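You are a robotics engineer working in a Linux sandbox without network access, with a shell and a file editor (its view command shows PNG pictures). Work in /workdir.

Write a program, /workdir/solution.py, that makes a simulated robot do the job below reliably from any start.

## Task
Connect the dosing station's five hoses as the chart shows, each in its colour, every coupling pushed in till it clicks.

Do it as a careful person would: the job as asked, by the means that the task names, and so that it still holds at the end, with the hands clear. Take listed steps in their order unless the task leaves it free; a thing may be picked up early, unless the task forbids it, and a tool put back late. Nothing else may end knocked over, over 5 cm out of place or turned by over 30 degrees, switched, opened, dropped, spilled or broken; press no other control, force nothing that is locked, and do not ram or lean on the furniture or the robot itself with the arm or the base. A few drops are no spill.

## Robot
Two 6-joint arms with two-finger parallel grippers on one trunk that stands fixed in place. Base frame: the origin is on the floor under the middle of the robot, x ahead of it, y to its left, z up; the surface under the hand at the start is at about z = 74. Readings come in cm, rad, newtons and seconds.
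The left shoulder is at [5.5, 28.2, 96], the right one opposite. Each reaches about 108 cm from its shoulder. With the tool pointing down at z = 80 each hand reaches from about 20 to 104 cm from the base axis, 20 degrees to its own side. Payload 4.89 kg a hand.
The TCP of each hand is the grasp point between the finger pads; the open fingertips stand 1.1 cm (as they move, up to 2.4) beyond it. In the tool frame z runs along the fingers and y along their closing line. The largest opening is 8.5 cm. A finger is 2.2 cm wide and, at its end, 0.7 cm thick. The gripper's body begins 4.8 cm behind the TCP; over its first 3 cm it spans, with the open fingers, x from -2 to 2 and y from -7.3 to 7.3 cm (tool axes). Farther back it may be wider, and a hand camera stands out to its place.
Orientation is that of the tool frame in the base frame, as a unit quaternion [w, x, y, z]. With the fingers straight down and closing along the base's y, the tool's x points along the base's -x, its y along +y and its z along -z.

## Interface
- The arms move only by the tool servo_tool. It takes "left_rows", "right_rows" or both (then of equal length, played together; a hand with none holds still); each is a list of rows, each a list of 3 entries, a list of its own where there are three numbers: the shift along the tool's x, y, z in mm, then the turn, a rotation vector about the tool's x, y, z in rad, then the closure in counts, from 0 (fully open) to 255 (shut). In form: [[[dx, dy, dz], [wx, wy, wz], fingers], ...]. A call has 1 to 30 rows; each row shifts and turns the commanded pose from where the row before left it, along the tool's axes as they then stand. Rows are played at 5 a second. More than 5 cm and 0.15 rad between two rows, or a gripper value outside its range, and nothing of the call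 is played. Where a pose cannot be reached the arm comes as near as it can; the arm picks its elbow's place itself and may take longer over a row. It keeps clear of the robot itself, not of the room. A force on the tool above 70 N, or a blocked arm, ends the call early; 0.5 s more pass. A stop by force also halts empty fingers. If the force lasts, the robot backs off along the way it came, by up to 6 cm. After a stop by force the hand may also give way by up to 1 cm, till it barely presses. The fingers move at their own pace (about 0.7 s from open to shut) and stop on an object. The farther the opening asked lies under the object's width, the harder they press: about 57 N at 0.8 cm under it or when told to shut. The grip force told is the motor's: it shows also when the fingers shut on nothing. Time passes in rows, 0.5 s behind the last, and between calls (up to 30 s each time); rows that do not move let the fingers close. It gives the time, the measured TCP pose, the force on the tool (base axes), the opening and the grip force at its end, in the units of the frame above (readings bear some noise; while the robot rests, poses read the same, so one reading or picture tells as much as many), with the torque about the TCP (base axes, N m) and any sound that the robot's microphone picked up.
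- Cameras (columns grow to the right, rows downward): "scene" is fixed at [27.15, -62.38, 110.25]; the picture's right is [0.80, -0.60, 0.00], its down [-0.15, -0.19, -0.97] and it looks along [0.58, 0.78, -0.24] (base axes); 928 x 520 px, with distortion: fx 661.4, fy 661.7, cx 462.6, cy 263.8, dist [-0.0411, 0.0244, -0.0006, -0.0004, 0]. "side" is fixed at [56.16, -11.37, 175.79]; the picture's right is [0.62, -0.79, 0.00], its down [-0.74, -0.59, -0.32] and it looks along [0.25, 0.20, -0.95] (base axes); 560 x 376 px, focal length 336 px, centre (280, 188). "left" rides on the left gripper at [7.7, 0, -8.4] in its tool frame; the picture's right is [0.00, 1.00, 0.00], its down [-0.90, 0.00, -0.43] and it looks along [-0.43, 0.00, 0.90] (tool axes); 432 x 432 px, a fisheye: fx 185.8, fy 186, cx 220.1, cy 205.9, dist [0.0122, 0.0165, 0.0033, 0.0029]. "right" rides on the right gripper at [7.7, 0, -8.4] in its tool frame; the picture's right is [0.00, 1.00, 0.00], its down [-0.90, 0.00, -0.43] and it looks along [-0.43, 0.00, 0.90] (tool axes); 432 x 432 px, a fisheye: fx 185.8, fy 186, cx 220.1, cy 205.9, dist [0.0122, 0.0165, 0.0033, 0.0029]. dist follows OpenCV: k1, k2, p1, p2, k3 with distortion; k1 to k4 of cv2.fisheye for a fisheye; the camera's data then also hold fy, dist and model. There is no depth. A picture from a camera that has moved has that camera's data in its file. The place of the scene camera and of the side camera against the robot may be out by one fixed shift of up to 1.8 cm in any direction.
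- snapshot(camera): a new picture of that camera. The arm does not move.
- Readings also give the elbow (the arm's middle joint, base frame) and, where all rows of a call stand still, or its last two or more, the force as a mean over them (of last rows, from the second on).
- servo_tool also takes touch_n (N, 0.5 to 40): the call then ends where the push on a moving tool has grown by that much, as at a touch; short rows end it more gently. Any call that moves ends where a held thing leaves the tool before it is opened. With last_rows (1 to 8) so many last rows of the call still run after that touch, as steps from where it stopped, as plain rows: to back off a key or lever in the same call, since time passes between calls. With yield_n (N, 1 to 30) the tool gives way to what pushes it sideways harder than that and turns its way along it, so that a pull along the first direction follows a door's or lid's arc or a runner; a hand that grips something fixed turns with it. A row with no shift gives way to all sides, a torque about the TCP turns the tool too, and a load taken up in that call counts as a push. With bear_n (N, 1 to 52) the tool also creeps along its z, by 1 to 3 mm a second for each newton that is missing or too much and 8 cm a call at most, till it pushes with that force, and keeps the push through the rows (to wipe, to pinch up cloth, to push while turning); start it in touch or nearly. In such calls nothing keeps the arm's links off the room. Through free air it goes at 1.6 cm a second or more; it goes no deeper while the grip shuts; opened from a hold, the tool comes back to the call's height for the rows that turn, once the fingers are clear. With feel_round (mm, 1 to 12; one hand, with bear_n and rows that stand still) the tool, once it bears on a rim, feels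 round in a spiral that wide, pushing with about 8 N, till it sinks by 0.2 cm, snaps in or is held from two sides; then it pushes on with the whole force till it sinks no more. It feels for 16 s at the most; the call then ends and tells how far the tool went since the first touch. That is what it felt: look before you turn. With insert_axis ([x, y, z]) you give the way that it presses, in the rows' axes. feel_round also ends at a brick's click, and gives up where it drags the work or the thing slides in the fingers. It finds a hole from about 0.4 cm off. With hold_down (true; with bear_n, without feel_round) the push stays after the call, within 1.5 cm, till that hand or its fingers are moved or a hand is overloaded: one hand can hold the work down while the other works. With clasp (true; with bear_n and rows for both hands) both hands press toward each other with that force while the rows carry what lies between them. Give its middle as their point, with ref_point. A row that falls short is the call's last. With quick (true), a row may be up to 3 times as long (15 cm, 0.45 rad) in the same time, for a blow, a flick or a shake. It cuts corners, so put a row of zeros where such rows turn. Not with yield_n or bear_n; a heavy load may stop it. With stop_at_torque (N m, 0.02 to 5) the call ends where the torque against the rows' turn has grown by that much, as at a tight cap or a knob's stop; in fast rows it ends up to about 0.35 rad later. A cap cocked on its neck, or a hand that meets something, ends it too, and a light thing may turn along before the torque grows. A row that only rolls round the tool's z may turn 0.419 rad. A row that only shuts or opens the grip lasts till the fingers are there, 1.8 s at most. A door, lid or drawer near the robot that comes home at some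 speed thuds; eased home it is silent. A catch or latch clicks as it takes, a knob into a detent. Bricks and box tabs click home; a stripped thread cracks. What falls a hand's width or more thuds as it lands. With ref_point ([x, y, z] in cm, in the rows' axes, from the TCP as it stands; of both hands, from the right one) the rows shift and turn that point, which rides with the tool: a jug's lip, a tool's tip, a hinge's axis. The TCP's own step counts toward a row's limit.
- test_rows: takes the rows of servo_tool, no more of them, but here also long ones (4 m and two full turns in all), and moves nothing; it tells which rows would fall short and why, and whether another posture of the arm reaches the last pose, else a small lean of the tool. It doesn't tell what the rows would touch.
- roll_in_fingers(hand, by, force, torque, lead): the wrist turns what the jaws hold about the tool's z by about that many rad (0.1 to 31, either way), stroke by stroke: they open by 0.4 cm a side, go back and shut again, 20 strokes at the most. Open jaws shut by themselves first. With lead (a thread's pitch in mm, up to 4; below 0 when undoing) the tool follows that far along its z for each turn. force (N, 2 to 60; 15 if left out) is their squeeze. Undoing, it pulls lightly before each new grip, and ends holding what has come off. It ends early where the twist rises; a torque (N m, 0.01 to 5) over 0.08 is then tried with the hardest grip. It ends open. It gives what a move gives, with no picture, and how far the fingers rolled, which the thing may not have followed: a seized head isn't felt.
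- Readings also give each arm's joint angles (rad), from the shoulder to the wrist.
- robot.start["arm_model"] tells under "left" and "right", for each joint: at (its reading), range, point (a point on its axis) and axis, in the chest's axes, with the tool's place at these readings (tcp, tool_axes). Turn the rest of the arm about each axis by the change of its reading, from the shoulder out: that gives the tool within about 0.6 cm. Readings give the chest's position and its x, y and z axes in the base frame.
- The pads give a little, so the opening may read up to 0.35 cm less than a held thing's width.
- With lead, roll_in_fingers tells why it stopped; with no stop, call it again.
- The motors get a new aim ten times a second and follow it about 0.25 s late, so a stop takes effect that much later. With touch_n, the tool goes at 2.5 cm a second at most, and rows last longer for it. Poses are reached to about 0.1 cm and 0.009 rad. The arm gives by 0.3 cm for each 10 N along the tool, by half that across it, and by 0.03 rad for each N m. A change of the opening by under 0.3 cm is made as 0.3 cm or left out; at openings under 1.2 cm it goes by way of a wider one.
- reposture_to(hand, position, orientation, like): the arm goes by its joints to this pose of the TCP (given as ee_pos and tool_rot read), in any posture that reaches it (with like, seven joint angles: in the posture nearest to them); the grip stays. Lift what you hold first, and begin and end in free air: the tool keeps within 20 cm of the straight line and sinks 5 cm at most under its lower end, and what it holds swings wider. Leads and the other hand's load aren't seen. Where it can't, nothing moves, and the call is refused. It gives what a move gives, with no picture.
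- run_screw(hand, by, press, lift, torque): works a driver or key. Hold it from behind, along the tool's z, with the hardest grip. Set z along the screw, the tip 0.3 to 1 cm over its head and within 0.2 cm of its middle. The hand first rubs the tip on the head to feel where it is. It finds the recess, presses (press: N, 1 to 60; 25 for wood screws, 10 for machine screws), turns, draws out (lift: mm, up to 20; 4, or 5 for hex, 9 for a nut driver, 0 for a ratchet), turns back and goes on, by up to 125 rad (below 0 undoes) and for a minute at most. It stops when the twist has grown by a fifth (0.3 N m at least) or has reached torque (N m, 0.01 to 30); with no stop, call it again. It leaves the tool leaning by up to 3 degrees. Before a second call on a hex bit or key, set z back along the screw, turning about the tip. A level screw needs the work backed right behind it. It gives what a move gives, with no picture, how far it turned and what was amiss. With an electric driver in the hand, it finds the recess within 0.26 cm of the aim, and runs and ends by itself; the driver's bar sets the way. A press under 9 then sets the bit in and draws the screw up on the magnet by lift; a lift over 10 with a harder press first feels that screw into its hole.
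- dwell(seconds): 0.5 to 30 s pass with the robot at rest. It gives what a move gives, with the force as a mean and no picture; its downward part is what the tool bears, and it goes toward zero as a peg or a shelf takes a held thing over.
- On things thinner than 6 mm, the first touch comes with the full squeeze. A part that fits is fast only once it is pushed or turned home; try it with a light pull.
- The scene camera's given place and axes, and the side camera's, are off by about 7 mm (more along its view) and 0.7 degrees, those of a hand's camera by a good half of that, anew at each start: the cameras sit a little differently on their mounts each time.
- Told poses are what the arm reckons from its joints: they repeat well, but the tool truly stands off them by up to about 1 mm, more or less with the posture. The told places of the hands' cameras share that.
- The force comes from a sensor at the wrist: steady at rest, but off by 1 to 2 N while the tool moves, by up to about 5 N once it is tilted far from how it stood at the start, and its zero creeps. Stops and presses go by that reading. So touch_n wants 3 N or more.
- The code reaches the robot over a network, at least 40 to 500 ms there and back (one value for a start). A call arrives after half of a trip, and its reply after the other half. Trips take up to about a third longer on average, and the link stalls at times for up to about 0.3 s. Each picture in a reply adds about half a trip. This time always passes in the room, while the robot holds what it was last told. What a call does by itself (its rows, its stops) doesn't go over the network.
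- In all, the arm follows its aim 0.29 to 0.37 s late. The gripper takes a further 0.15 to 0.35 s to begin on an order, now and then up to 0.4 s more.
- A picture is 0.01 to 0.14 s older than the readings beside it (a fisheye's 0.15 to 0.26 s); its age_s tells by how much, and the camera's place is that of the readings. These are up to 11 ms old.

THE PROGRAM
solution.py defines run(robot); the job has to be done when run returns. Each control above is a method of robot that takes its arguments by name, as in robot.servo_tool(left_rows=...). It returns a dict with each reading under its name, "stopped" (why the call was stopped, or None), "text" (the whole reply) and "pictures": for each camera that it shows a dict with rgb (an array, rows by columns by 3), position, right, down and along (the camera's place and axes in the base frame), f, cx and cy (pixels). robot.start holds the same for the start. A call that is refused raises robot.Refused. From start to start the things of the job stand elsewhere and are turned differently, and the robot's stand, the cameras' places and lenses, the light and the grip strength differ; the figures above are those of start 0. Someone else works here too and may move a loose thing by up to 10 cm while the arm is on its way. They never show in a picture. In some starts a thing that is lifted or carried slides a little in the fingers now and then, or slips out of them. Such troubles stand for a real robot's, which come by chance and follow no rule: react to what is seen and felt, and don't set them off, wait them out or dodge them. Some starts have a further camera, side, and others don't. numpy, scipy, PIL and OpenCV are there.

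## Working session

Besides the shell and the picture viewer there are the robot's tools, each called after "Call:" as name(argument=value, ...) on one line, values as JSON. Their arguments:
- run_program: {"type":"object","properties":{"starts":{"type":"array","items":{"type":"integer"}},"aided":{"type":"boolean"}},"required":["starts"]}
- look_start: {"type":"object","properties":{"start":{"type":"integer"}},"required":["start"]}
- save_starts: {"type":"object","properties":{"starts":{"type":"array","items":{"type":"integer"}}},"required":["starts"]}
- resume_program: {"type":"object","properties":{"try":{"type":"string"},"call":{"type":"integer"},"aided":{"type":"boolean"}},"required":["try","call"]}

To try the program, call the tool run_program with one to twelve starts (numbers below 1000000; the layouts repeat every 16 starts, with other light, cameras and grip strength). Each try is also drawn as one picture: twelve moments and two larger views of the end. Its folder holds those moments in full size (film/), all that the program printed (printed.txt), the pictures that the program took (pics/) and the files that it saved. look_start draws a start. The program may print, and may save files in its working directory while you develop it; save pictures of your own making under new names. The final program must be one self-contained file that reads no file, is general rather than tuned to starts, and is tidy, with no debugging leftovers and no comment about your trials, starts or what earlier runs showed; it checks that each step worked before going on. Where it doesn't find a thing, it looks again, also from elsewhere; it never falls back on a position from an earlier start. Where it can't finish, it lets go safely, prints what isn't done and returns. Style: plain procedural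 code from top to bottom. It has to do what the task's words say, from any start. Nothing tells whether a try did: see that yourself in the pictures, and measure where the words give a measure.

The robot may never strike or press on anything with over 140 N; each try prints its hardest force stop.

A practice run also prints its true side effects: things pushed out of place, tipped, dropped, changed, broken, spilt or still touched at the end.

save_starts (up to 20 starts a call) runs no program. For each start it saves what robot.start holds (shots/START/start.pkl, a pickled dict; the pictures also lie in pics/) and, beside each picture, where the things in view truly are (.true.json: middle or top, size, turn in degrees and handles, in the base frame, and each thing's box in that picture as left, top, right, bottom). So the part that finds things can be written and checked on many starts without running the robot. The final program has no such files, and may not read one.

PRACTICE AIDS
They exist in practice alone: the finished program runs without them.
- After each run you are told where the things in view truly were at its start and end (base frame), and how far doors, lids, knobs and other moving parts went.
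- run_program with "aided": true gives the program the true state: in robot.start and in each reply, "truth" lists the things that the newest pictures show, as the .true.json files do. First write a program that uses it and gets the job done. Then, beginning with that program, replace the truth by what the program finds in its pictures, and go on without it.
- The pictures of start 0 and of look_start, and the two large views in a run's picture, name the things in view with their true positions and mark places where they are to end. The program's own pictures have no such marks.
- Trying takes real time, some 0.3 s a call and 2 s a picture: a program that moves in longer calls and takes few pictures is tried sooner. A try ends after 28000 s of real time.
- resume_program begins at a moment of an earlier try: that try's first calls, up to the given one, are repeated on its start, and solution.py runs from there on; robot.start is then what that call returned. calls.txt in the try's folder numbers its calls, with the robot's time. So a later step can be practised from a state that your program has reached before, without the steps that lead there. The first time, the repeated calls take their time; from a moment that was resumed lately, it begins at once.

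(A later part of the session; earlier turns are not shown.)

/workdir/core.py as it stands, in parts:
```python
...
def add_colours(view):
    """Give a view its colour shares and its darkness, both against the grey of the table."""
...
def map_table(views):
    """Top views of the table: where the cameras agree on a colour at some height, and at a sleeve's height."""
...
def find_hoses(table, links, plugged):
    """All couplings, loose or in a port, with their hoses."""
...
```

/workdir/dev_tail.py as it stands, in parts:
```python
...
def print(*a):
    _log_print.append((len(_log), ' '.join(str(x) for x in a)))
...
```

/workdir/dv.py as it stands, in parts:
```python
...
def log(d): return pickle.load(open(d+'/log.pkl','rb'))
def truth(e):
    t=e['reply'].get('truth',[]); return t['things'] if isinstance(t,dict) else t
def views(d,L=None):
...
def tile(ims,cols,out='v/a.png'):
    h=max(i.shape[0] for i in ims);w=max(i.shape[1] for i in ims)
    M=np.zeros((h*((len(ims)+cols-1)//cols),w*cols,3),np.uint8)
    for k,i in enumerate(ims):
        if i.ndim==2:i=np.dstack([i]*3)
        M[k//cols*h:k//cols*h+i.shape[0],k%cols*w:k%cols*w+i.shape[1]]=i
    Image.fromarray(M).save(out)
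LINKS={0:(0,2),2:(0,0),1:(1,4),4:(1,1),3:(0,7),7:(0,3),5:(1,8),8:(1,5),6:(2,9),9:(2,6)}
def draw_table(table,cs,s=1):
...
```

```bash
cd /workdir && awk '$1>=259 && $1<=352' runs/008_start6/trace.txt | grep -v -E ' (seen|ports)' | cut -c1-150; echo; awk '$1>=112 && $1<=140' runs/008_start6/trace.txt | grep -E 'probe|push|eased' | cut -c1-150; grep -h ' test' runs/008_start[0357]/trace.txt | cut -c1-400; grep -A1 ' test' runs/008_start7/trace.txt | cut -c1-300 | tail -4
```

```text
259 next blue [-10.3  34.8   0.9] 15.0 0
265 fit [-0.02  0.    0.  ] [-10.32  34.75   0.9 ] [13.7 -1.3] 0.15
268 short 0.14 False
269 width 1.79
270 carried 1.79 [ 0.6 -1.4 -0.2]
274 edges 0.32 [ 0.    0.05 -0.  ]
274 stem (np.float64(0.0), np.float64(-1.0)) [-0.79  0.11  0.02]
276 probe 0 0 0.5 [-9.8 -2.1 -0.7] False
277 push 0.77 [-6.5 -2.2 -0.8] 
278 push 0.93 [-8.3 -1.5  1.6] 
279 push 0.98 [-13.4  -0.9   1.5] 
280 push 1.06 [-18.9  -0.6   2.8] 
281 push 1.11 [-23.8  -1.4   2.9] 
282 push 1.18 [-27.3  -0.3   1.7] 
283 push 1.22 [-32.3  -0.7   2.3] 
284 push 1.36 [-34.8  -1.8   4.2] 
285 push 1.62 [-35.3  -1.4   4.8] 
286 push 1.81 [-36.   -0.3   6.4] 
287 push 1.99 [-36.6  -0.8   8.2] 
288 push 2.04 [-42.6  -0.3  10.1] 
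289 push 2.03 [-50.    0.4  11.1] 
290 push 2.05 [-57.5   0.5  11.7] 
305 next blue [-9.7 34.8  0.9] 15.0 0
311 fit [0.07 0.06 0.  ] [-9.63 34.81  0.9 ] [12.8 -2.2] 0.13
314 short 0.24 False
315 width 1.79
316 carried 1.79 [ 0.  -1.5 -0.3]
320 edges 0.35 [ 0.    0.03 -0.01]
320 stem (np.float64(0.15), np.float64(-1.0)) [-0.76  0.07  0.17]
323 probe 0 0 0.5 [-10.8   1.2   1.7] False
324 push 0.84 [-5.5 -0.2 -0.6] 
325 push 0.96 [-10.    1.7   1.4] 
326 push 1.01 [-15.3   0.8   1.5] 
327 push 1.08 [-20.2  -0.3   0.9] 
328 push 1.14 [-26.    0.9   1.9] 
329 push 1.17 [-29.9   0.6   2.3] 
330 push 1.21 [-36.    0.7   3.5] 
331 push 1.32 [-38.3   2.1   3.7] 
332 push 1.46 [-39.9   0.7   4.9] 
333 push 1.61 [-42.    1.1   5.3] 
334 push 1.75 [-45.3   1.6   7.9] 
335 push 1.91 [-46.2   1.2   7.1] 
336 push 2.06 [-49.3   1.7   7.9] 
337 push 2.05 [-55.    2.1   8.3] 
352 next blue [-9.7 34.8  0.9] 15.0 0

130 probe 0 0 0.47 [-8.9 -1.3  1.1] False
131 push 0.81 [-5.8 -2.7 -0.9] 
132 push 0.93 [-9.9 -3.4 -0.2] 
133 push 0.98 [-14.3  -2.7   1.2] 
134 push 1.08 [-16.9  -2.2   1.9] 
135 push 1.14 [-21.8  -2.    2.7] 
136 push 1.18 [-27.6  -3.2   2.6] 
137 push 1.18 [-34.5  -1.7   4.4] 
138 push 1.38 [-35.6  -3.1   5.4] 
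139 push 1.77 [-28.8  -3.7   4.8] heard: snap
140 eased 1.77 [-0.8 -1.5 -0.2]
326 test right right hand would fall short: row 2, 3, 4 (row 2: the arm would meet the other arm; short by 2.2 cm and 0.052 rad; another posture of the arm reaches the last pose)
327 test left left hand would fall short: row 5 (row 5: joint 3 at its end (1 is at the shoulder); short by 0.6 cm and 0.035 rad; no clear posture reaches the last pose from here; it does with the tool turned by [-0.332, -0.367, -0.157] rad about the base axes)
187 test right right hand would fall short: row 4 (row 4: the arm would meet the other arm; short by 5.0 cm and 0.105 rad; no clear posture reaches the last pose from here; it does with the tool turned by [0.0, -0.262, 0.0] rad about the base axes)
440 test left left hand would fall short: row 2, 3, 4 (row 2: the arm would meet the other arm; short by 1.4 cm and 0.0 rad; no clear posture reaches the last pose from here; it does with the tool turned by [-0.262, 0.017, 0.0] rad about the base axes)
141 test left left hand would fall short: row 3, 4 (row 3: the arm would meet the other arm; short by 10.7 cm and 0.0 rad; no clear posture reaches the last pose from here; it does with the tool turned by [0.0, -0.262, 0.0] rad about the base axes)
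306 test left left hand would fall short: row 5 (row 5: the arm would meet the other arm; short by 0.7 cm and 0.017 rad; no clear posture reaches the last pose from here; it does with the tool turned by [-0.227, 0.0, -0.122] rad about the base axes)
307 test right right hand would fall short: row 1, 2, 3, 4, 5 (row 1: joint 3 at its end (1 is at the shoulder); short by 12.5 cm and 0.279 rad; another posture of the arm reaches the last pose)
--
306 test left left hand would fall short: row 5 (row 5: the arm would meet the other arm; short by 0.7 cm and 0.017 rad; no clear posture reaches the last pose from here; it does with the tool turned by [-0.227, 0.0, -0.122] rad about the base axes)
307 test right right hand would fall short: row 1, 2, 3, 4, 5 (row 1: joint 3 at its end (1 is at the shoulder); short by 12.5 cm and 0.279 rad; another posture of the arm reaches the last pose)
316 ports [0.0, 0.0, 0.0, 0.0, 1.0, 1.0, 0.0, 0.0, 1.0, 0.0] [0, 1, 2, 3, 6, 7, 9]
```

```bash
cd /workdir && awk '$1>=382 && $1<=440' runs/008_start3/trace.txt | cut -c1-330; echo; awk '$1>=305 && $1<=372' runs/008_start7/trace.txt | grep -v test| cut -c1-330
```

```text
382 free left pink [-1.  15.8  0.9] 0.0 4 [-19.2  17.9   2.5] [-27.2  12.6   2.5] 0.0
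387 pinched 0.5
399 ports [0.0, 0.0, 0.0, 0.0, 1.0, 0.0, 1.0, 0.0, 1.0, 0.0] [0, 1, 2, 3, 5, 7, 9]
399 seen b0(2,34,0 d12 s28) b2(2,14,0 d12 s28) b3(2,8,0 d12 s28) b7(2,-18,0 d13 s28) p1(2,24,0 d14 s26) p5(2,-4,0 d11 s28) p(-5,-19,-22 d11 s28) p(-5,26,30 d13 s26) g9(2,-32,0 d5 s27) g(1,-27,-7 d6 s27)
400 free left pink [-4.6 26.2  0.9] 30.0 4 [-22.8  19.5   2.5] [-28.1  13.8   2.5] -30.0
416 ports [0.0, 0.0, 0.0, 0.0, 1.0, 0.0, 1.0, 0.0, 1.0, 0.0] [0, 1, 2, 3, 5, 7, 9]
416 seen b0(2,34,0 d13 s27) b2(2,14,0 d13 s27) b3(2,8,0 d13 s27) b7(2,-18,0 d13 s27) p1(2,24,0 d14 s26) p5(2,-4,0 d11 s27) p(-5,-19,-22 d11 s27) p(-5,26,30 d14 s26) g9(2,-32,0 d6 s27) g(1,-27,-7 d5 s27)
417 free left pink [-4.6 26.2  0.9] 30.0 4 [-13.5  21.7   2.5] [-19.   11.    2.5] -30.0
433 ports [0.0, 0.0, 0.0, 0.0, 1.0, 0.0, 1.0, 0.0, 1.0, 0.0] [0, 1, 2, 3, 5, 7, 9]
433 seen b0(2,34,0 d12 s27) b2(2,14,0 d13 s27) b3(2,8,0 d12 s28) b7(2,-18,0 d13 s28) p1(2,24,0 d13 s27) p5(2,-4,0 d12 s28) p(-5,-19,-22 d13 s28) p(-4,26,22 d14 s27) g9(2,-32,0 d5 s28) g(1,-27,-7 d4 s28)
434 free left pink [-4.2 25.7  0.9] 22.0 4 [-21.9  18.1   2.5] [-28.3  10.2   2.5] -22.0

305 ports [0.0, 0.0, 0.0, 0.0, 1.0, 1.0, 0.0, 0.0, 1.0, 0.0] [0, 1, 2, 3, 6, 7, 9]
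305 seen b0(2,34,0 d14 s27) b2(2,14,0 d13 s27) b3(2,8,0 d15 s28) b7(2,-18,0 d15 s28) p1(2,24,0 d24 s27) p(-5,29,38 d25 s27) p(-12,-0,0 d7 s28) p(-12,-9,0 d8 s28) g6(2,-12,0 d6 s27) g9(2,-32,0 d6 s27)
305 next pink [-5.4 28.6  0.9] 38.0 4
316 ports [0.0, 0.0, 0.0, 0.0, 1.0, 1.0, 0.0, 0.0, 1.0, 0.0] [0, 1, 2, 3, 6, 7, 9]
316 seen b0(2,34,0 d13 s27) b2(2,14,0 d13 s27) b3(2,8,0 d15 s27) b7(2,-18,0 d15 s27) p1(2,24,0 d23 s26) p(-12,-0,0 d8 s27) p(-6,29,38 d24 s26) p(-12,-9,0 d7 s27) g6(2,-12,0 d6 s28) g9(2,-32,0 d6 s28)
316 next pink [-5.6 28.6  0.9] 38.0 4
321 fit [-0.41  0.07  0.  ] [-6.01 28.64  0.9 ] [37.6  0.1] 0.21
324 short 1.61 True
335 ports [0.0, 0.0, 0.0, 0.0, 1.0, 1.0, 0.0, 0.0, 1.0, 0.0] [0, 1, 2, 3, 6, 7, 9]
335 seen b0(2,34,0 d13 s28) b2(2,14,0 d13 s28) b3(2,8,0 d16 s28) b7(2,-18,0 d16 s28) p1(2,24,0 d25 s25) p(-6,29,45 d26 s25) p(-12,-0,0 d7 s27) p(-12,-9,0 d8 s27) g6(2,-12,0 d6 s28) g9(2,-32,0 d6 s28)
336 free left pink [-5.8 28.9  0.9] 45.0 4 [-14.2  21.    2.5] [-23.5  12.3   2.5] -45.0
352 ports [0.0, 0.0, 0.0, 0.0, 1.0, 1.0, 0.0, 0.0, 1.0, 0.0] [0, 1, 2, 3, 6, 7, 9]
352 seen b0(2,34,0 d13 s27) b2(2,14,0 d13 s27) b3(2,8,0 d15 s28) b7(2,-18,0 d16 s28) p1(2,24,0 d23 s26) p(-6,29,45 d23 s26) p(-12,-0,0 d8 s27) p(-12,-9,0 d8 s27) g6(2,-12,0 d5 s28) g9(2,-32,0 d5 s28)
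353 free left pink [-5.8 28.9  0.9] 45.0 4 [-21.7  17.6   2.5] [-29.8   9.4   2.5] -28.0
369 ports [0.0, 0.0, 0.0, 0.0, 1.0, 1.0, 0.0, 0.0, 1.0, 0.0] [0, 1, 2, 3, 6, 7, 9]
369 seen b0(2,34,0 d12 s28) b2(2,14,0 d11 s28) b3(2,8,0 d15 s27) b7(2,-18,0 d15 s27) p1(2,24,0 d22 s26) p(-6,29,38 d22 s26) p(-12,-9,0 d7 s27) p(-12,-0,0 d8 s27) g6(2,-12,0 d6 s28) g9(2,-32,0 d5 s28)
370 free left pink [-5.6 28.6  0.9] 38.0 4 [-15.3  19.8   2.7] [-25.   11.    2.7] -38.0
```

```bash
cd /workdir && cat > t2.py <<'E'
from dv import *
from core import *
L=log('runs/008_start6')
for i in list(range(265,270))+list(range(274,293)):
    e=L[i];r=e['reply']
    if 'left_ee_pos' not in r: continue
    p=np.array(r['left_ee_pos'])
    ts=[t for t in truth(e) if 'coupling' in t['name']]
    t=min(ts,key=lambda t:np.linalg.norm(np.array(t['centre'])-p)) if ts else {}
    print(i+1,e['stack'][1:3],p,r['left_ft_force'],r['left_width'],r['left_grasp_force'],t.get('centre'),t.get('tilt'),t.get('yaw'),(r['stopped'] or '')[:40])
E
python3 t2.py; python3 - <<'E'
import glob,re
for d in sorted(glob.glob('/workdir/runs/008*')):
    out=[];mx=0;port=None
    for l in open(d+'/trace.txt'):
        w=l.split()
        if w[1]=='next':
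            if mx: out.append('%s:(%d)'%(port,slip))
            port=w[-1];mx=0;slip=0
        if w[1]=='push':
            f=-float(l.split('[')[1].split()[0]);mx=max(mx,f)
            if float(w[2])<1.6: slip=mx
        if w[1]=='eased': out.append('%s:%d'%(port,mx));mx=0
    print(d[-6:],' '.join(out))
E
```

```text
266 ['pick', 'connect'] [70.23 29.74 79.71] [1.4, -1.4, 0.4] 3.15 0.0 [72.2, 30.2, 74.9] 90 -78.0 
267 ['lower', 'pick'] [70.27 29.74 78.89] [1.3, -1.9, 0.5] 3.15 0.2 [72.2, 30.2, 74.9] 90 -78.0 
268 ['lower', 'pick'] [70.27 29.75 76.97] [0.8, -1.1, -0.3] 3.15 0.1 [72.2, 30.2, 74.9] 90 -78.0 
269 ['set_opening', 'pick'] [70.27 29.75 76.96] [1.0, -0.9, -0.3] 1.79 51.8 [72.1, 30.2, 74.9] 90 -77.0 
270 ['carry', 'plug'] [76.97 29.94 82.62] [0.6, -1.4, -0.2] 1.79 51.3 [78.9, 30.0, 80.5] 90 -90.0 
275 ['enter', 'plug'] [79.98 29.99 80.09] [0.1, -1.3, 0.8] 1.79 51.7 [81.9, 30.1, 78.0] 90 -90.0 
276 ['shift', 'enter'] [81.01 29.98 80.1 ] [-9.8, -2.1, -0.7] 1.79 52.0 [82.9, 30.0, 78.0] 89 -90.0 
277 ['shift', 'push_home'] [81.28 29.93 80.1 ] [-6.5, -2.2, -0.8] 1.79 51.9 [83.2, 30.0, 78.0] 90 -90.0 
278 ['shift', 'push_home'] [81.44 29.95 80.09] [-8.3, -1.5, 1.6] 1.79 51.5 [83.3, 30.0, 78.0] 90 -90.0 
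279 ['shift', 'push_home'] [81.5  29.93 80.13] [-13.4, -0.9, 1.5] 1.79 52.0 [83.4, 30.0, 78.0] 89 -90.0 
280 ['shift', 'push_home'] [81.59 29.93 80.12] [-18.9, -0.6, 2.8] 1.79 51.8 [83.5, 30.0, 78.0] 89 -90.0 
281 ['shift', 'push_home'] [81.64 29.94 80.12] [-23.8, -1.4, 2.9] 1.79 51.5 [83.5, 30.0, 78.0] 90 -90.0 
282 ['shift', 'push_home'] [81.73 29.92 80.09] [-27.3, -0.3, 1.7] 1.79 51.1 [83.6, 30.0, 78.0] 91 -90.0 
283 ['shift', 'push_home'] [81.78 29.92 80.06] [-32.3, -0.7, 2.3] 1.79 52.0 [83.6, 30.0, 78.0] 92 -90.0 
284 ['shift', 'push_home'] [81.92 29.93 80.12] [-34.8, -1.8, 4.2] 1.79 51.4 [83.6, 30.0, 78.0] 92 -90.0 
285 ['shift', 'push_home'] [82.18 29.93 80.23] [-35.3, -1.4, 4.8] 1.79 52.1 [83.6, 30.0, 77.9] 92 -90.0 
286 ['shift', 'push_home'] [82.37 29.92 80.33] [-36.0, -0.3, 6.4] 1.79 51.5 [83.6, 30.0, 77.9] 92 -90.0 
287 ['shift', 'push_home'] [82.56 29.94 80.36] [-36.6, -0.8, 8.2] 1.79 51.6 [83.6, 30.0, 77.9] 92 -90.0 
288 ['shift', 'push_home'] [82.61 29.93 80.37] [-42.6, -0.3, 10.1] 1.79 51.7 [83.6, 30.0, 77.9] 92 -90.0 
289 ['shift', 'push_home'] [82.61 29.93 80.38] [-50.0, 0.4, 11.1] 1.79 51.6 [83.6, 30.0, 77.9] 92 -90.0 
290 ['shift', 'push_home'] [82.63 29.91 80.38] [-57.5, 0.5, 11.7] 1.79 52.2 [83.6, 30.0, 77.9] 92 -90.0 
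291 ['plug', 'connect'] [77.07 30.02 80.18] [1.7, -0.8, -0.4] 1.79 52.1 [78.2, 30.1, 77.8] 95 -90.0 
292 ['put_down', 'connect'] [71.61 30.   80.22] [1.8, -1.1, 0.3] 1.79 52.1 [72.7, 30.0, 77.8] 95 -90.0 
293 ['lower', 'put_down'] [71.6  29.97 79.49] [1.3, -1.3, 0.5] 1.79 52.1 [72.7, 30.0, 77.1] 95 -90.0 
start0 0:21 2:32 9:(36) 9:(50) 9:(36) 9:46 6:19 7:37 3:18 1:23 5:(38) 5:23 4:29 8:(44) 8:(40) 8:(40) 8:(43)
start1 3:24 7:31 1:18 4:23 0:17 9:(35) 9:(35) 9:(36) 9:(35) 9:(40) 9:20 6:19 2:18
start2 1:41 4:16 0:17 2:18 8:29 5:21 3:(37) 9:(38) 9:(37) 9:28 6:25 3:36 7:40
start3 0:24 2:19 9:19 5:(47) 3:32 7:41 1:23 5:(39) 5:26
start4 8:26 5:28 9:(36) 9:(36) 3:30 1:(36) 1:(36) 1:31 4:30 2:(36) 2:34 9:(36) 9:42 6:35
start5 9:38 6:33 3:23 7:22 1:(39) 0:35 2:25 1:18 4:18 5:25 8:23
start6 8:45 5:20 9:35 3:21 1:27 4:30 0:(34) 0:(39) 0:(37) 0:(39) 0:(36) 0:(41) 0:(43) 0:(36) 0:(47) 0:(37) 0:38 2:28 7:21
start7 2:18 0:17 3:16 7:24 9:19 6:19 1:36
```

```bash
cd /workdir && cat > t2.py <<'E'
from dv import *
from core import *
rows=[]
for d in sorted(glob.glob('runs/008*')):
    L=log(d);seq=[]
    for i,e in enumerate(L):
        r=e['reply']
        if e['name']!='servo_tool': continue
        h='left' if 'left_rows' in e['kw'] else 'right'
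        if e['stack'][1]=='plug' and h+'_mean force' in r: z=np.array(r[h+'_mean force']);zm=np.array(r[h+'_moment']);seq=[]
        if 'push_home' in e['stack']:
            p=np.array(r[h+'_ee_pos'])
            t=min([t for t in truth(e) if 'coupling' in t['name']],key=lambda t:np.linalg.norm(np.array(t['centre'])-p))
            seq.append((np.array(r[h+'_ft_force'])-z,np.array(r[h+'_moment'])-zm,t['tilt'],t['yaw'],'snap' in r['text']))
        elif seq:
            ok=any(s[4] for s in seq);k=[s for s in seq if -s[0][0]>13][:2] or seq[-2:]
            F=np.mean([s[0] for s in k],0);M=np.mean([s[1] for s in k],0)
            Mt=M-np.cross([.031,0,-.0195],F)
            rows.append((max(-s[0][0] for s in seq) if ok else 99,F[1],F[2],Mt[1],Mt[2],k[0][2],k[0][3],h[0],d[-1]));seq=[]
for r in sorted(rows)[::2]: print('%d Fy %.1f Fz %.1f My %.2f Mz %.2f tilt %d yaw %d %s %s'%r)
E
python3 t2.py
```

```text
17 Fy 2.1 Fz 1.5 My -0.10 Mz 0.00 tilt 90 yaw -90 l 1
18 Fy 1.6 Fz 1.8 My -0.04 Mz -0.00 tilt 91 yaw -90 l 1
18 Fy -2.6 Fz 1.7 My -0.18 Mz -0.03 tilt 90 yaw -90 r 7
18 Fy -1.2 Fz 1.5 My -0.10 Mz 0.03 tilt 91 yaw -90 l 7
19 Fy -5.2 Fz 2.1 My -0.08 Mz -0.00 tilt 90 yaw -90 r 7
19 Fy 0.7 Fz 2.1 My -0.04 Mz -0.02 tilt 90 yaw -90 l 7
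19 Fy 0.1 Fz 1.4 My -0.15 Mz -0.00 tilt 90 yaw -91 r 3
19 Fy -2.8 Fz 1.8 My -0.05 Mz -0.02 tilt 89 yaw -90 r 0
20 Fy 1.9 Fz 2.5 My 0.01 Mz -0.02 tilt 89 yaw -90 l 2
21 Fy -1.9 Fz 5.3 My -0.05 Mz 0.01 tilt 90 yaw -90 r 1
21 Fy -6.1 Fz 1.5 My 0.01 Mz -0.01 tilt 89 yaw -90 r 6
22 Fy -3.9 Fz 2.1 My -0.03 Mz -0.03 tilt 90 yaw -91 r 6
22 Fy 2.3 Fz 3.3 My -0.13 Mz 0.02 tilt 89 yaw -90 l 1
23 Fy 3.1 Fz 3.0 My 0.03 Mz -0.07 tilt 90 yaw -90 l 1
23 Fy -4.4 Fz 1.6 My -0.06 Mz -0.03 tilt 91 yaw -91 r 7
23 Fy 2.0 Fz 2.0 My -0.06 Mz 0.08 tilt 90 yaw -90 l 5
25 Fy 0.2 Fz 2.2 My 0.06 Mz -0.01 tilt 90 yaw -90 l 3
25 Fy -1.4 Fz 1.0 My -0.07 Mz 0.07 tilt 89 yaw -90 l 0
25 Fy 3.1 Fz 1.8 My -0.06 Mz -0.02 tilt 90 yaw -90 l 5
26 Fy 1.8 Fz 2.6 My -0.18 Mz -0.02 tilt 89 yaw -90 l 5
27 Fy 1.3 Fz 2.2 My -0.03 Mz -0.05 tilt 90 yaw -90 l 6
28 Fy -2.5 Fz 3.3 My -0.03 Mz 0.01 tilt 88 yaw -90 r 4
29 Fy 2.2 Fz 0.5 My -0.10 Mz -0.02 tilt 93 yaw -90 l 0
30 Fy 1.0 Fz -0.8 My -0.15 Mz 0.04 tilt 89 yaw -91 l 4
31 Fy 1.5 Fz 0.9 My -0.16 Mz 0.03 tilt 90 yaw -90 l 6
33 Fy 4.8 Fz 1.3 My -0.06 Mz 0.00 tilt 90 yaw -90 l 3
33 Fy 0.2 Fz 3.3 My -0.04 Mz -0.04 tilt 90 yaw -90 r 5
35 Fy 0.6 Fz 0.9 My -0.07 Mz 0.00 tilt 91 yaw -90 r 4
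36 Fy 0.5 Fz 1.6 My 0.01 Mz 0.05 tilt 89 yaw -90 l 5
37 Fy -0.3 Fz 1.6 My -0.04 Mz -0.01 tilt 90 yaw -90 l 7
38 Fy 0.0 Fz 2.8 My 0.05 Mz -0.02 tilt 91 yaw -89 l 2
40 Fy 0.2 Fz 2.6 My -0.06 Mz -0.06 tilt 91 yaw -90 r 2
42 Fy -2.5 Fz 2.8 My -0.01 Mz -0.05 tilt 91 yaw -91 r 4
46 Fy -1.2 Fz 1.2 My 0.01 Mz -0.00 tilt 90 yaw -90 r 0
99 Fy -3.2 Fz 3.0 My 0.04 Mz -0.01 tilt 91 yaw -90 r 0
99 Fy -2.3 Fz 2.3 My -0.06 Mz -0.04 tilt 91 yaw -90 r 0
99 Fy -1.9 Fz 0.6 My -0.11 Mz -0.02 tilt 93 yaw -90 r 3
99 Fy -1.4 Fz 1.8 My -0.06 Mz -0.03 tilt 90 yaw -90 r 0
99 Fy -1.1 Fz 1.5 My -0.09 Mz -0.06 tilt 92 yaw -90 r 1
99 Fy -0.9 Fz 2.0 My 0.02 Mz -0.01 tilt 90 yaw -90 l 4
99 Fy -0.8 Fz 2.3 My -0.17 Mz 0.00 tilt 90 yaw -90 l 4
99 Fy -0.6 Fz 2.7 My 0.06 Mz 0.02 tilt 93 yaw -90 r 1
99 Fy -0.1 Fz 2.3 My 0.05 Mz -0.02 tilt 91 yaw -90 l 4
99 Fy 0.2 Fz 3.3 My 0.02 Mz 0.03 tilt 93 yaw -90 l 5
99 Fy 0.4 Fz 2.8 My 0.07 Mz 0.03 tilt 90 yaw -90 r 4
99 Fy 0.5 Fz 0.6 My -0.26 Mz 0.03 tilt 90 yaw -90 l 6
99 Fy 0.6 Fz 1.4 My -0.16 Mz 0.08 tilt 92 yaw -90 l 6
99 Fy 1.0 Fz 1.3 My 0.02 Mz 0.02 tilt 90 yaw -90 r 4
99 Fy 1.2 Fz 1.4 My -0.23 Mz -0.03 tilt 92 yaw -90 l 6
99 Fy 1.7 Fz 1.0 My -0.07 Mz -0.05 tilt 90 yaw -90 l 6
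99 Fy 1.9 Fz 2.1 My -0.01 Mz -0.04 tilt 90 yaw -90 l 6
99 Fy 2.5 Fz 2.0 My -0.09 Mz -0.04 tilt 90 yaw -90 l 6
```

```bash
cd /workdir && cat > t2.py <<'E'
from dv import *
from core import *
import sys
def show(d,a,b):
    L=log(d);print(d,a)
    for i in range(a,b):
        e=L[i];r=e['reply']
        if e['name']!='servo_tool' or not('push_home' in e['stack'] or e['stack'][2]=='enter'): continue
        h='left' if 'left_rows' in e['kw'] else 'right'
        p=np.array(r[h+'_ee_pos'])
        t=min([t for t in truth(e) if 'coupling' in t['name']],key=lambda t:np.linalg.norm(np.array(t['centre'])-p))
        print(' ',p,r[h+'_ft_force'],r[h+'_moment'],t['centre'],t['tilt'],t['yaw'],'snap'*('snap' in r['text']))
        if -r[h+'_ft_force'][0]>33: break
show('runs/008_start1',311,350);show('runs/008_start1',360,400);show('runs/008_start1',503,537);show('runs/008_start1',227,260);show('runs/008_start6',743,780)
E
python3 t2.py
```

```text
runs/008_start1 311
  [ 74.72 -36.42  79.77] [0.7, 0.7, -1.4] [-0.07, -0.01, -0.01] [76.9, -36.5, 77.9] 90 -90.0 
  [ 75.76 -36.44  79.83] [-8.3, -0.8, 0.3] [-0.07, 0.16, -0.05] [77.9, -36.5, 78.0] 90 -90.0 
  [ 76.1  -36.46  79.81] [-5.5, 0.0, -1.0] [-0.12, 0.15, -0.07] [78.2, -36.5, 78.0] 91 -90.0 
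  [ 76.23 -36.48  79.8 ] [-8.6, 0.1, -0.6] [-0.1, 0.21, -0.04] [78.4, -36.5, 78.0] 91 -90.0 
  [ 76.29 -36.48  79.82] [-13.2, 0.5, 0.3] [-0.11, 0.28, -0.03] [78.4, -36.5, 78.0] 91 -90.0 
  [ 76.35 -36.48  79.84] [-17.2, -1.3, 1.0] [-0.1, 0.33, -0.08] [78.5, -36.5, 78.0] 91 -90.0 
  [ 76.41 -36.47  79.81] [-22.5, -0.8, 2.0] [-0.09, 0.43, -0.07] [78.5, -36.5, 78.0] 91 -90.0 
  [ 76.46 -36.46  79.79] [-26.8, -2.1, 2.7] [-0.18, 0.52, -0.13] [78.6, -36.5, 77.9] 92 -90.0 
  [ 76.56 -36.46  79.84] [-33.1, -1.3, 4.3] [-0.17, 0.64, -0.12] [78.6, -36.5, 77.9] 92 -90.0 
runs/008_start1 360
  [ 75.83 -36.48  79.81] [-8.6, 0.5, -0.9] [-0.12, 0.12, -0.04] [77.9, -36.5, 77.9] 92 -90.0 
  [ 76.05 -36.44  79.79] [-8.0, 1.3, -0.6] [-0.11, 0.17, -0.01] [78.2, -36.5, 77.9] 93 -90.0 
  [ 76.23 -36.46  79.79] [-11.0, 0.9, -0.3] [-0.08, 0.17, 0.0] [78.3, -36.5, 77.9] 93 -90.0 
  [ 76.3  -36.49  79.84] [-17.3, 1.0, 1.0] [-0.07, 0.31, 0.03] [78.4, -36.5, 77.9] 93 -90.0 
  [ 76.34 -36.48  79.85] [-20.8, -0.7, 1.6] [-0.09, 0.37, -0.04] [78.4, -36.5, 77.9] 93 -91.0 
  [ 76.35 -36.48  79.86] [-27.0, -0.1, 2.7] [-0.1, 0.48, -0.04] [78.4, -36.5, 77.9] 93 -91.0 
  [ 76.4  -36.45  79.87] [-33.4, -1.1, 3.3] [-0.15, 0.61, -0.06] [78.4, -36.5, 77.9] 93 -91.0 
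runs/008_start1 503
  [ 75.86 -36.47  79.95] [-4.9, -0.8, -3.6] [-0.02, 0.2, 0.0] [78.1, -36.5, 78.0] 90 -90.0 
  [ 76.09 -36.45  79.95] [-6.1, -2.0, -3.5] [-0.07, 0.21, -0.07] [78.3, -36.5, 78.0] 90 -90.0 
  [ 76.17 -36.46  79.96] [-11.0, -2.7, -2.5] [-0.05, 0.31, -0.08] [78.4, -36.5, 78.0] 89 -90.0 
  [ 76.22 -36.46  79.96] [-15.1, -2.4, -0.5] [-0.05, 0.29, -0.06] [78.4, -36.5, 78.0] 89 -90.0 
  [ 76.32 -36.45  79.98] [-19.5, -1.6, -0.9] [-0.03, 0.43, -0.02] [78.5, -36.5, 78.0] 89 -90.0 
  [ 76.5  -36.44  79.93] [-20.2, -2.7, -0.6] [-0.11, 0.35, -0.1] [78.7, -36.5, 78.0] 90 -91.0 
  [ 76.76 -36.46  79.94] [-18.3, -2.9, -1.6] [-0.09, 0.4, -0.08] [79.0, -36.5, 78.0] 90 -91.0 snap
  [ 76.77 -36.47  79.92] [-0.3, -2.0, -4.8] [-0.13, 0.17, -0.05] [79.0, -36.5, 78.0] 90 -90.0 
runs/008_start1 227
  [74.74 30.07 79.91] [-0.5, -1.0, 0.2] [0.11, -0.03, 0.07] [76.9, 30.0, 78.0] 90 -91.0 
  [75.79 29.99 79.95] [-6.7, -0.3, -1.2] [0.03, 0.01, 0.02] [78.0, 30.0, 78.0] 90 -91.0 
  [76.02 30.04 79.96] [-6.7, 0.1, -1.0] [0.08, -0.07, 0.09] [78.2, 30.0, 78.0] 90 -90.0 
  [76.2  30.03 79.94] [-8.5, -0.2, 0.3] [0.11, -0.05, 0.08] [78.4, 30.0, 78.0] 90 -90.0 
  [76.34 30.01 79.98] [-13.0, 0.2, 0.0] [0.16, 0.18, 0.13] [78.5, 30.0, 78.0] 90 -90.0 
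  [76.4  29.99 79.97] [-17.6, 2.2, 1.7] [0.07, 0.15, 0.08] [78.6, 30.0, 78.0] 90 -90.0 
  [76.58 30.01 79.96] [-17.8, 0.7, 0.5] [0.07, 0.1, 0.07] [78.7, 30.0, 78.0] 90 -90.0 
  [76.82 30.01 79.93] [-17.6, 1.9, 1.4] [0.11, 0.2, 0.13] [78.9, 30.0, 78.0] 91 -90.0 snap
  [76.8  30.01 79.91] [-2.9, 0.2, -1.4] [0.13, 0.02, 0.11] [78.9, 30.0, 78.0] 91 -90.0 
runs/008_start6 743
  [80.04 29.92 80.12] [-0.3, -0.1, 1.0] [0.0, 0.03, -0.03] [81.9, 30.0, 78.0] 90 -90.0 
  [81.05 29.92 80.08] [-9.9, 0.9, 0.0] [0.02, 0.28, 0.02] [82.9, 30.0, 78.0] 90 -90.0 
  [81.39 29.92 80.08] [-6.4, 0.2, 1.5] [0.09, 0.15, 0.06] [83.3, 30.0, 78.0] 90 -90.0 
  [81.52 29.92 80.09] [-11.6, 0.0, 0.9] [0.0, 0.16, -0.02] [83.4, 30.0, 78.0] 90 -90.0 
  [81.57 29.91 80.1 ] [-16.9, 1.0, 1.6] [0.02, 0.19, 0.03] [83.4, 30.0, 78.0] 90 -90.0 
  [81.63 29.93 80.1 ] [-20.7, 0.2, 3.7] [0.05, 0.27, 0.0] [83.5, 30.0, 78.0] 90 -90.0 
  [81.69 29.91 80.11] [-26.2, 1.9, 2.2] [0.05, 0.48, 0.05] [83.5, 30.0, 78.0] 90 -90.0 
  [81.8  29.91 80.06] [-29.3, 1.2, 1.8] [0.09, 0.59, 0.06] [83.6, 30.0, 78.0] 91 -90.0 
  [81.85 29.92 80.05] [-33.3, 0.7, 3.2] [0.06, 0.68, 0.01] [83.6, 30.0, 78.0] 92 -90.0 
```

```bash
cd /workdir && cat > scene.py <<'E'
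from dv import *
from core import *
import sys
ims=[]
for a in sys.argv[1:]:
    d,c=a.split(':');c=int(c)
    V=views('runs/'+d)
    S=[v for v in V if 'survey' in v['stack'] and v['call']<=c][-4:]
    T=map_table([add_colours(v) for v in S]);cs=find_hoses(T,LINKS,S[-1]['plugged'])
    ims.append(cv2.resize(draw_table(T,cs,2)[:380,130:1070],(864,350)))
    nx=[v for v in V if v['call']>c][:2]
    nx=[v for v in nx if 'survey' not in v['stack']] or [min(S,key=lambda v:abs(v['place'][1]))]
    ims.append(np.hstack([v['rgb'][::-1,::-1][60:410] for v in nx]))
tile(ims,2)
E
python3 scene.py 008_start7:316 008_start3:400 008_start2:563
```

```text
(no output)
```

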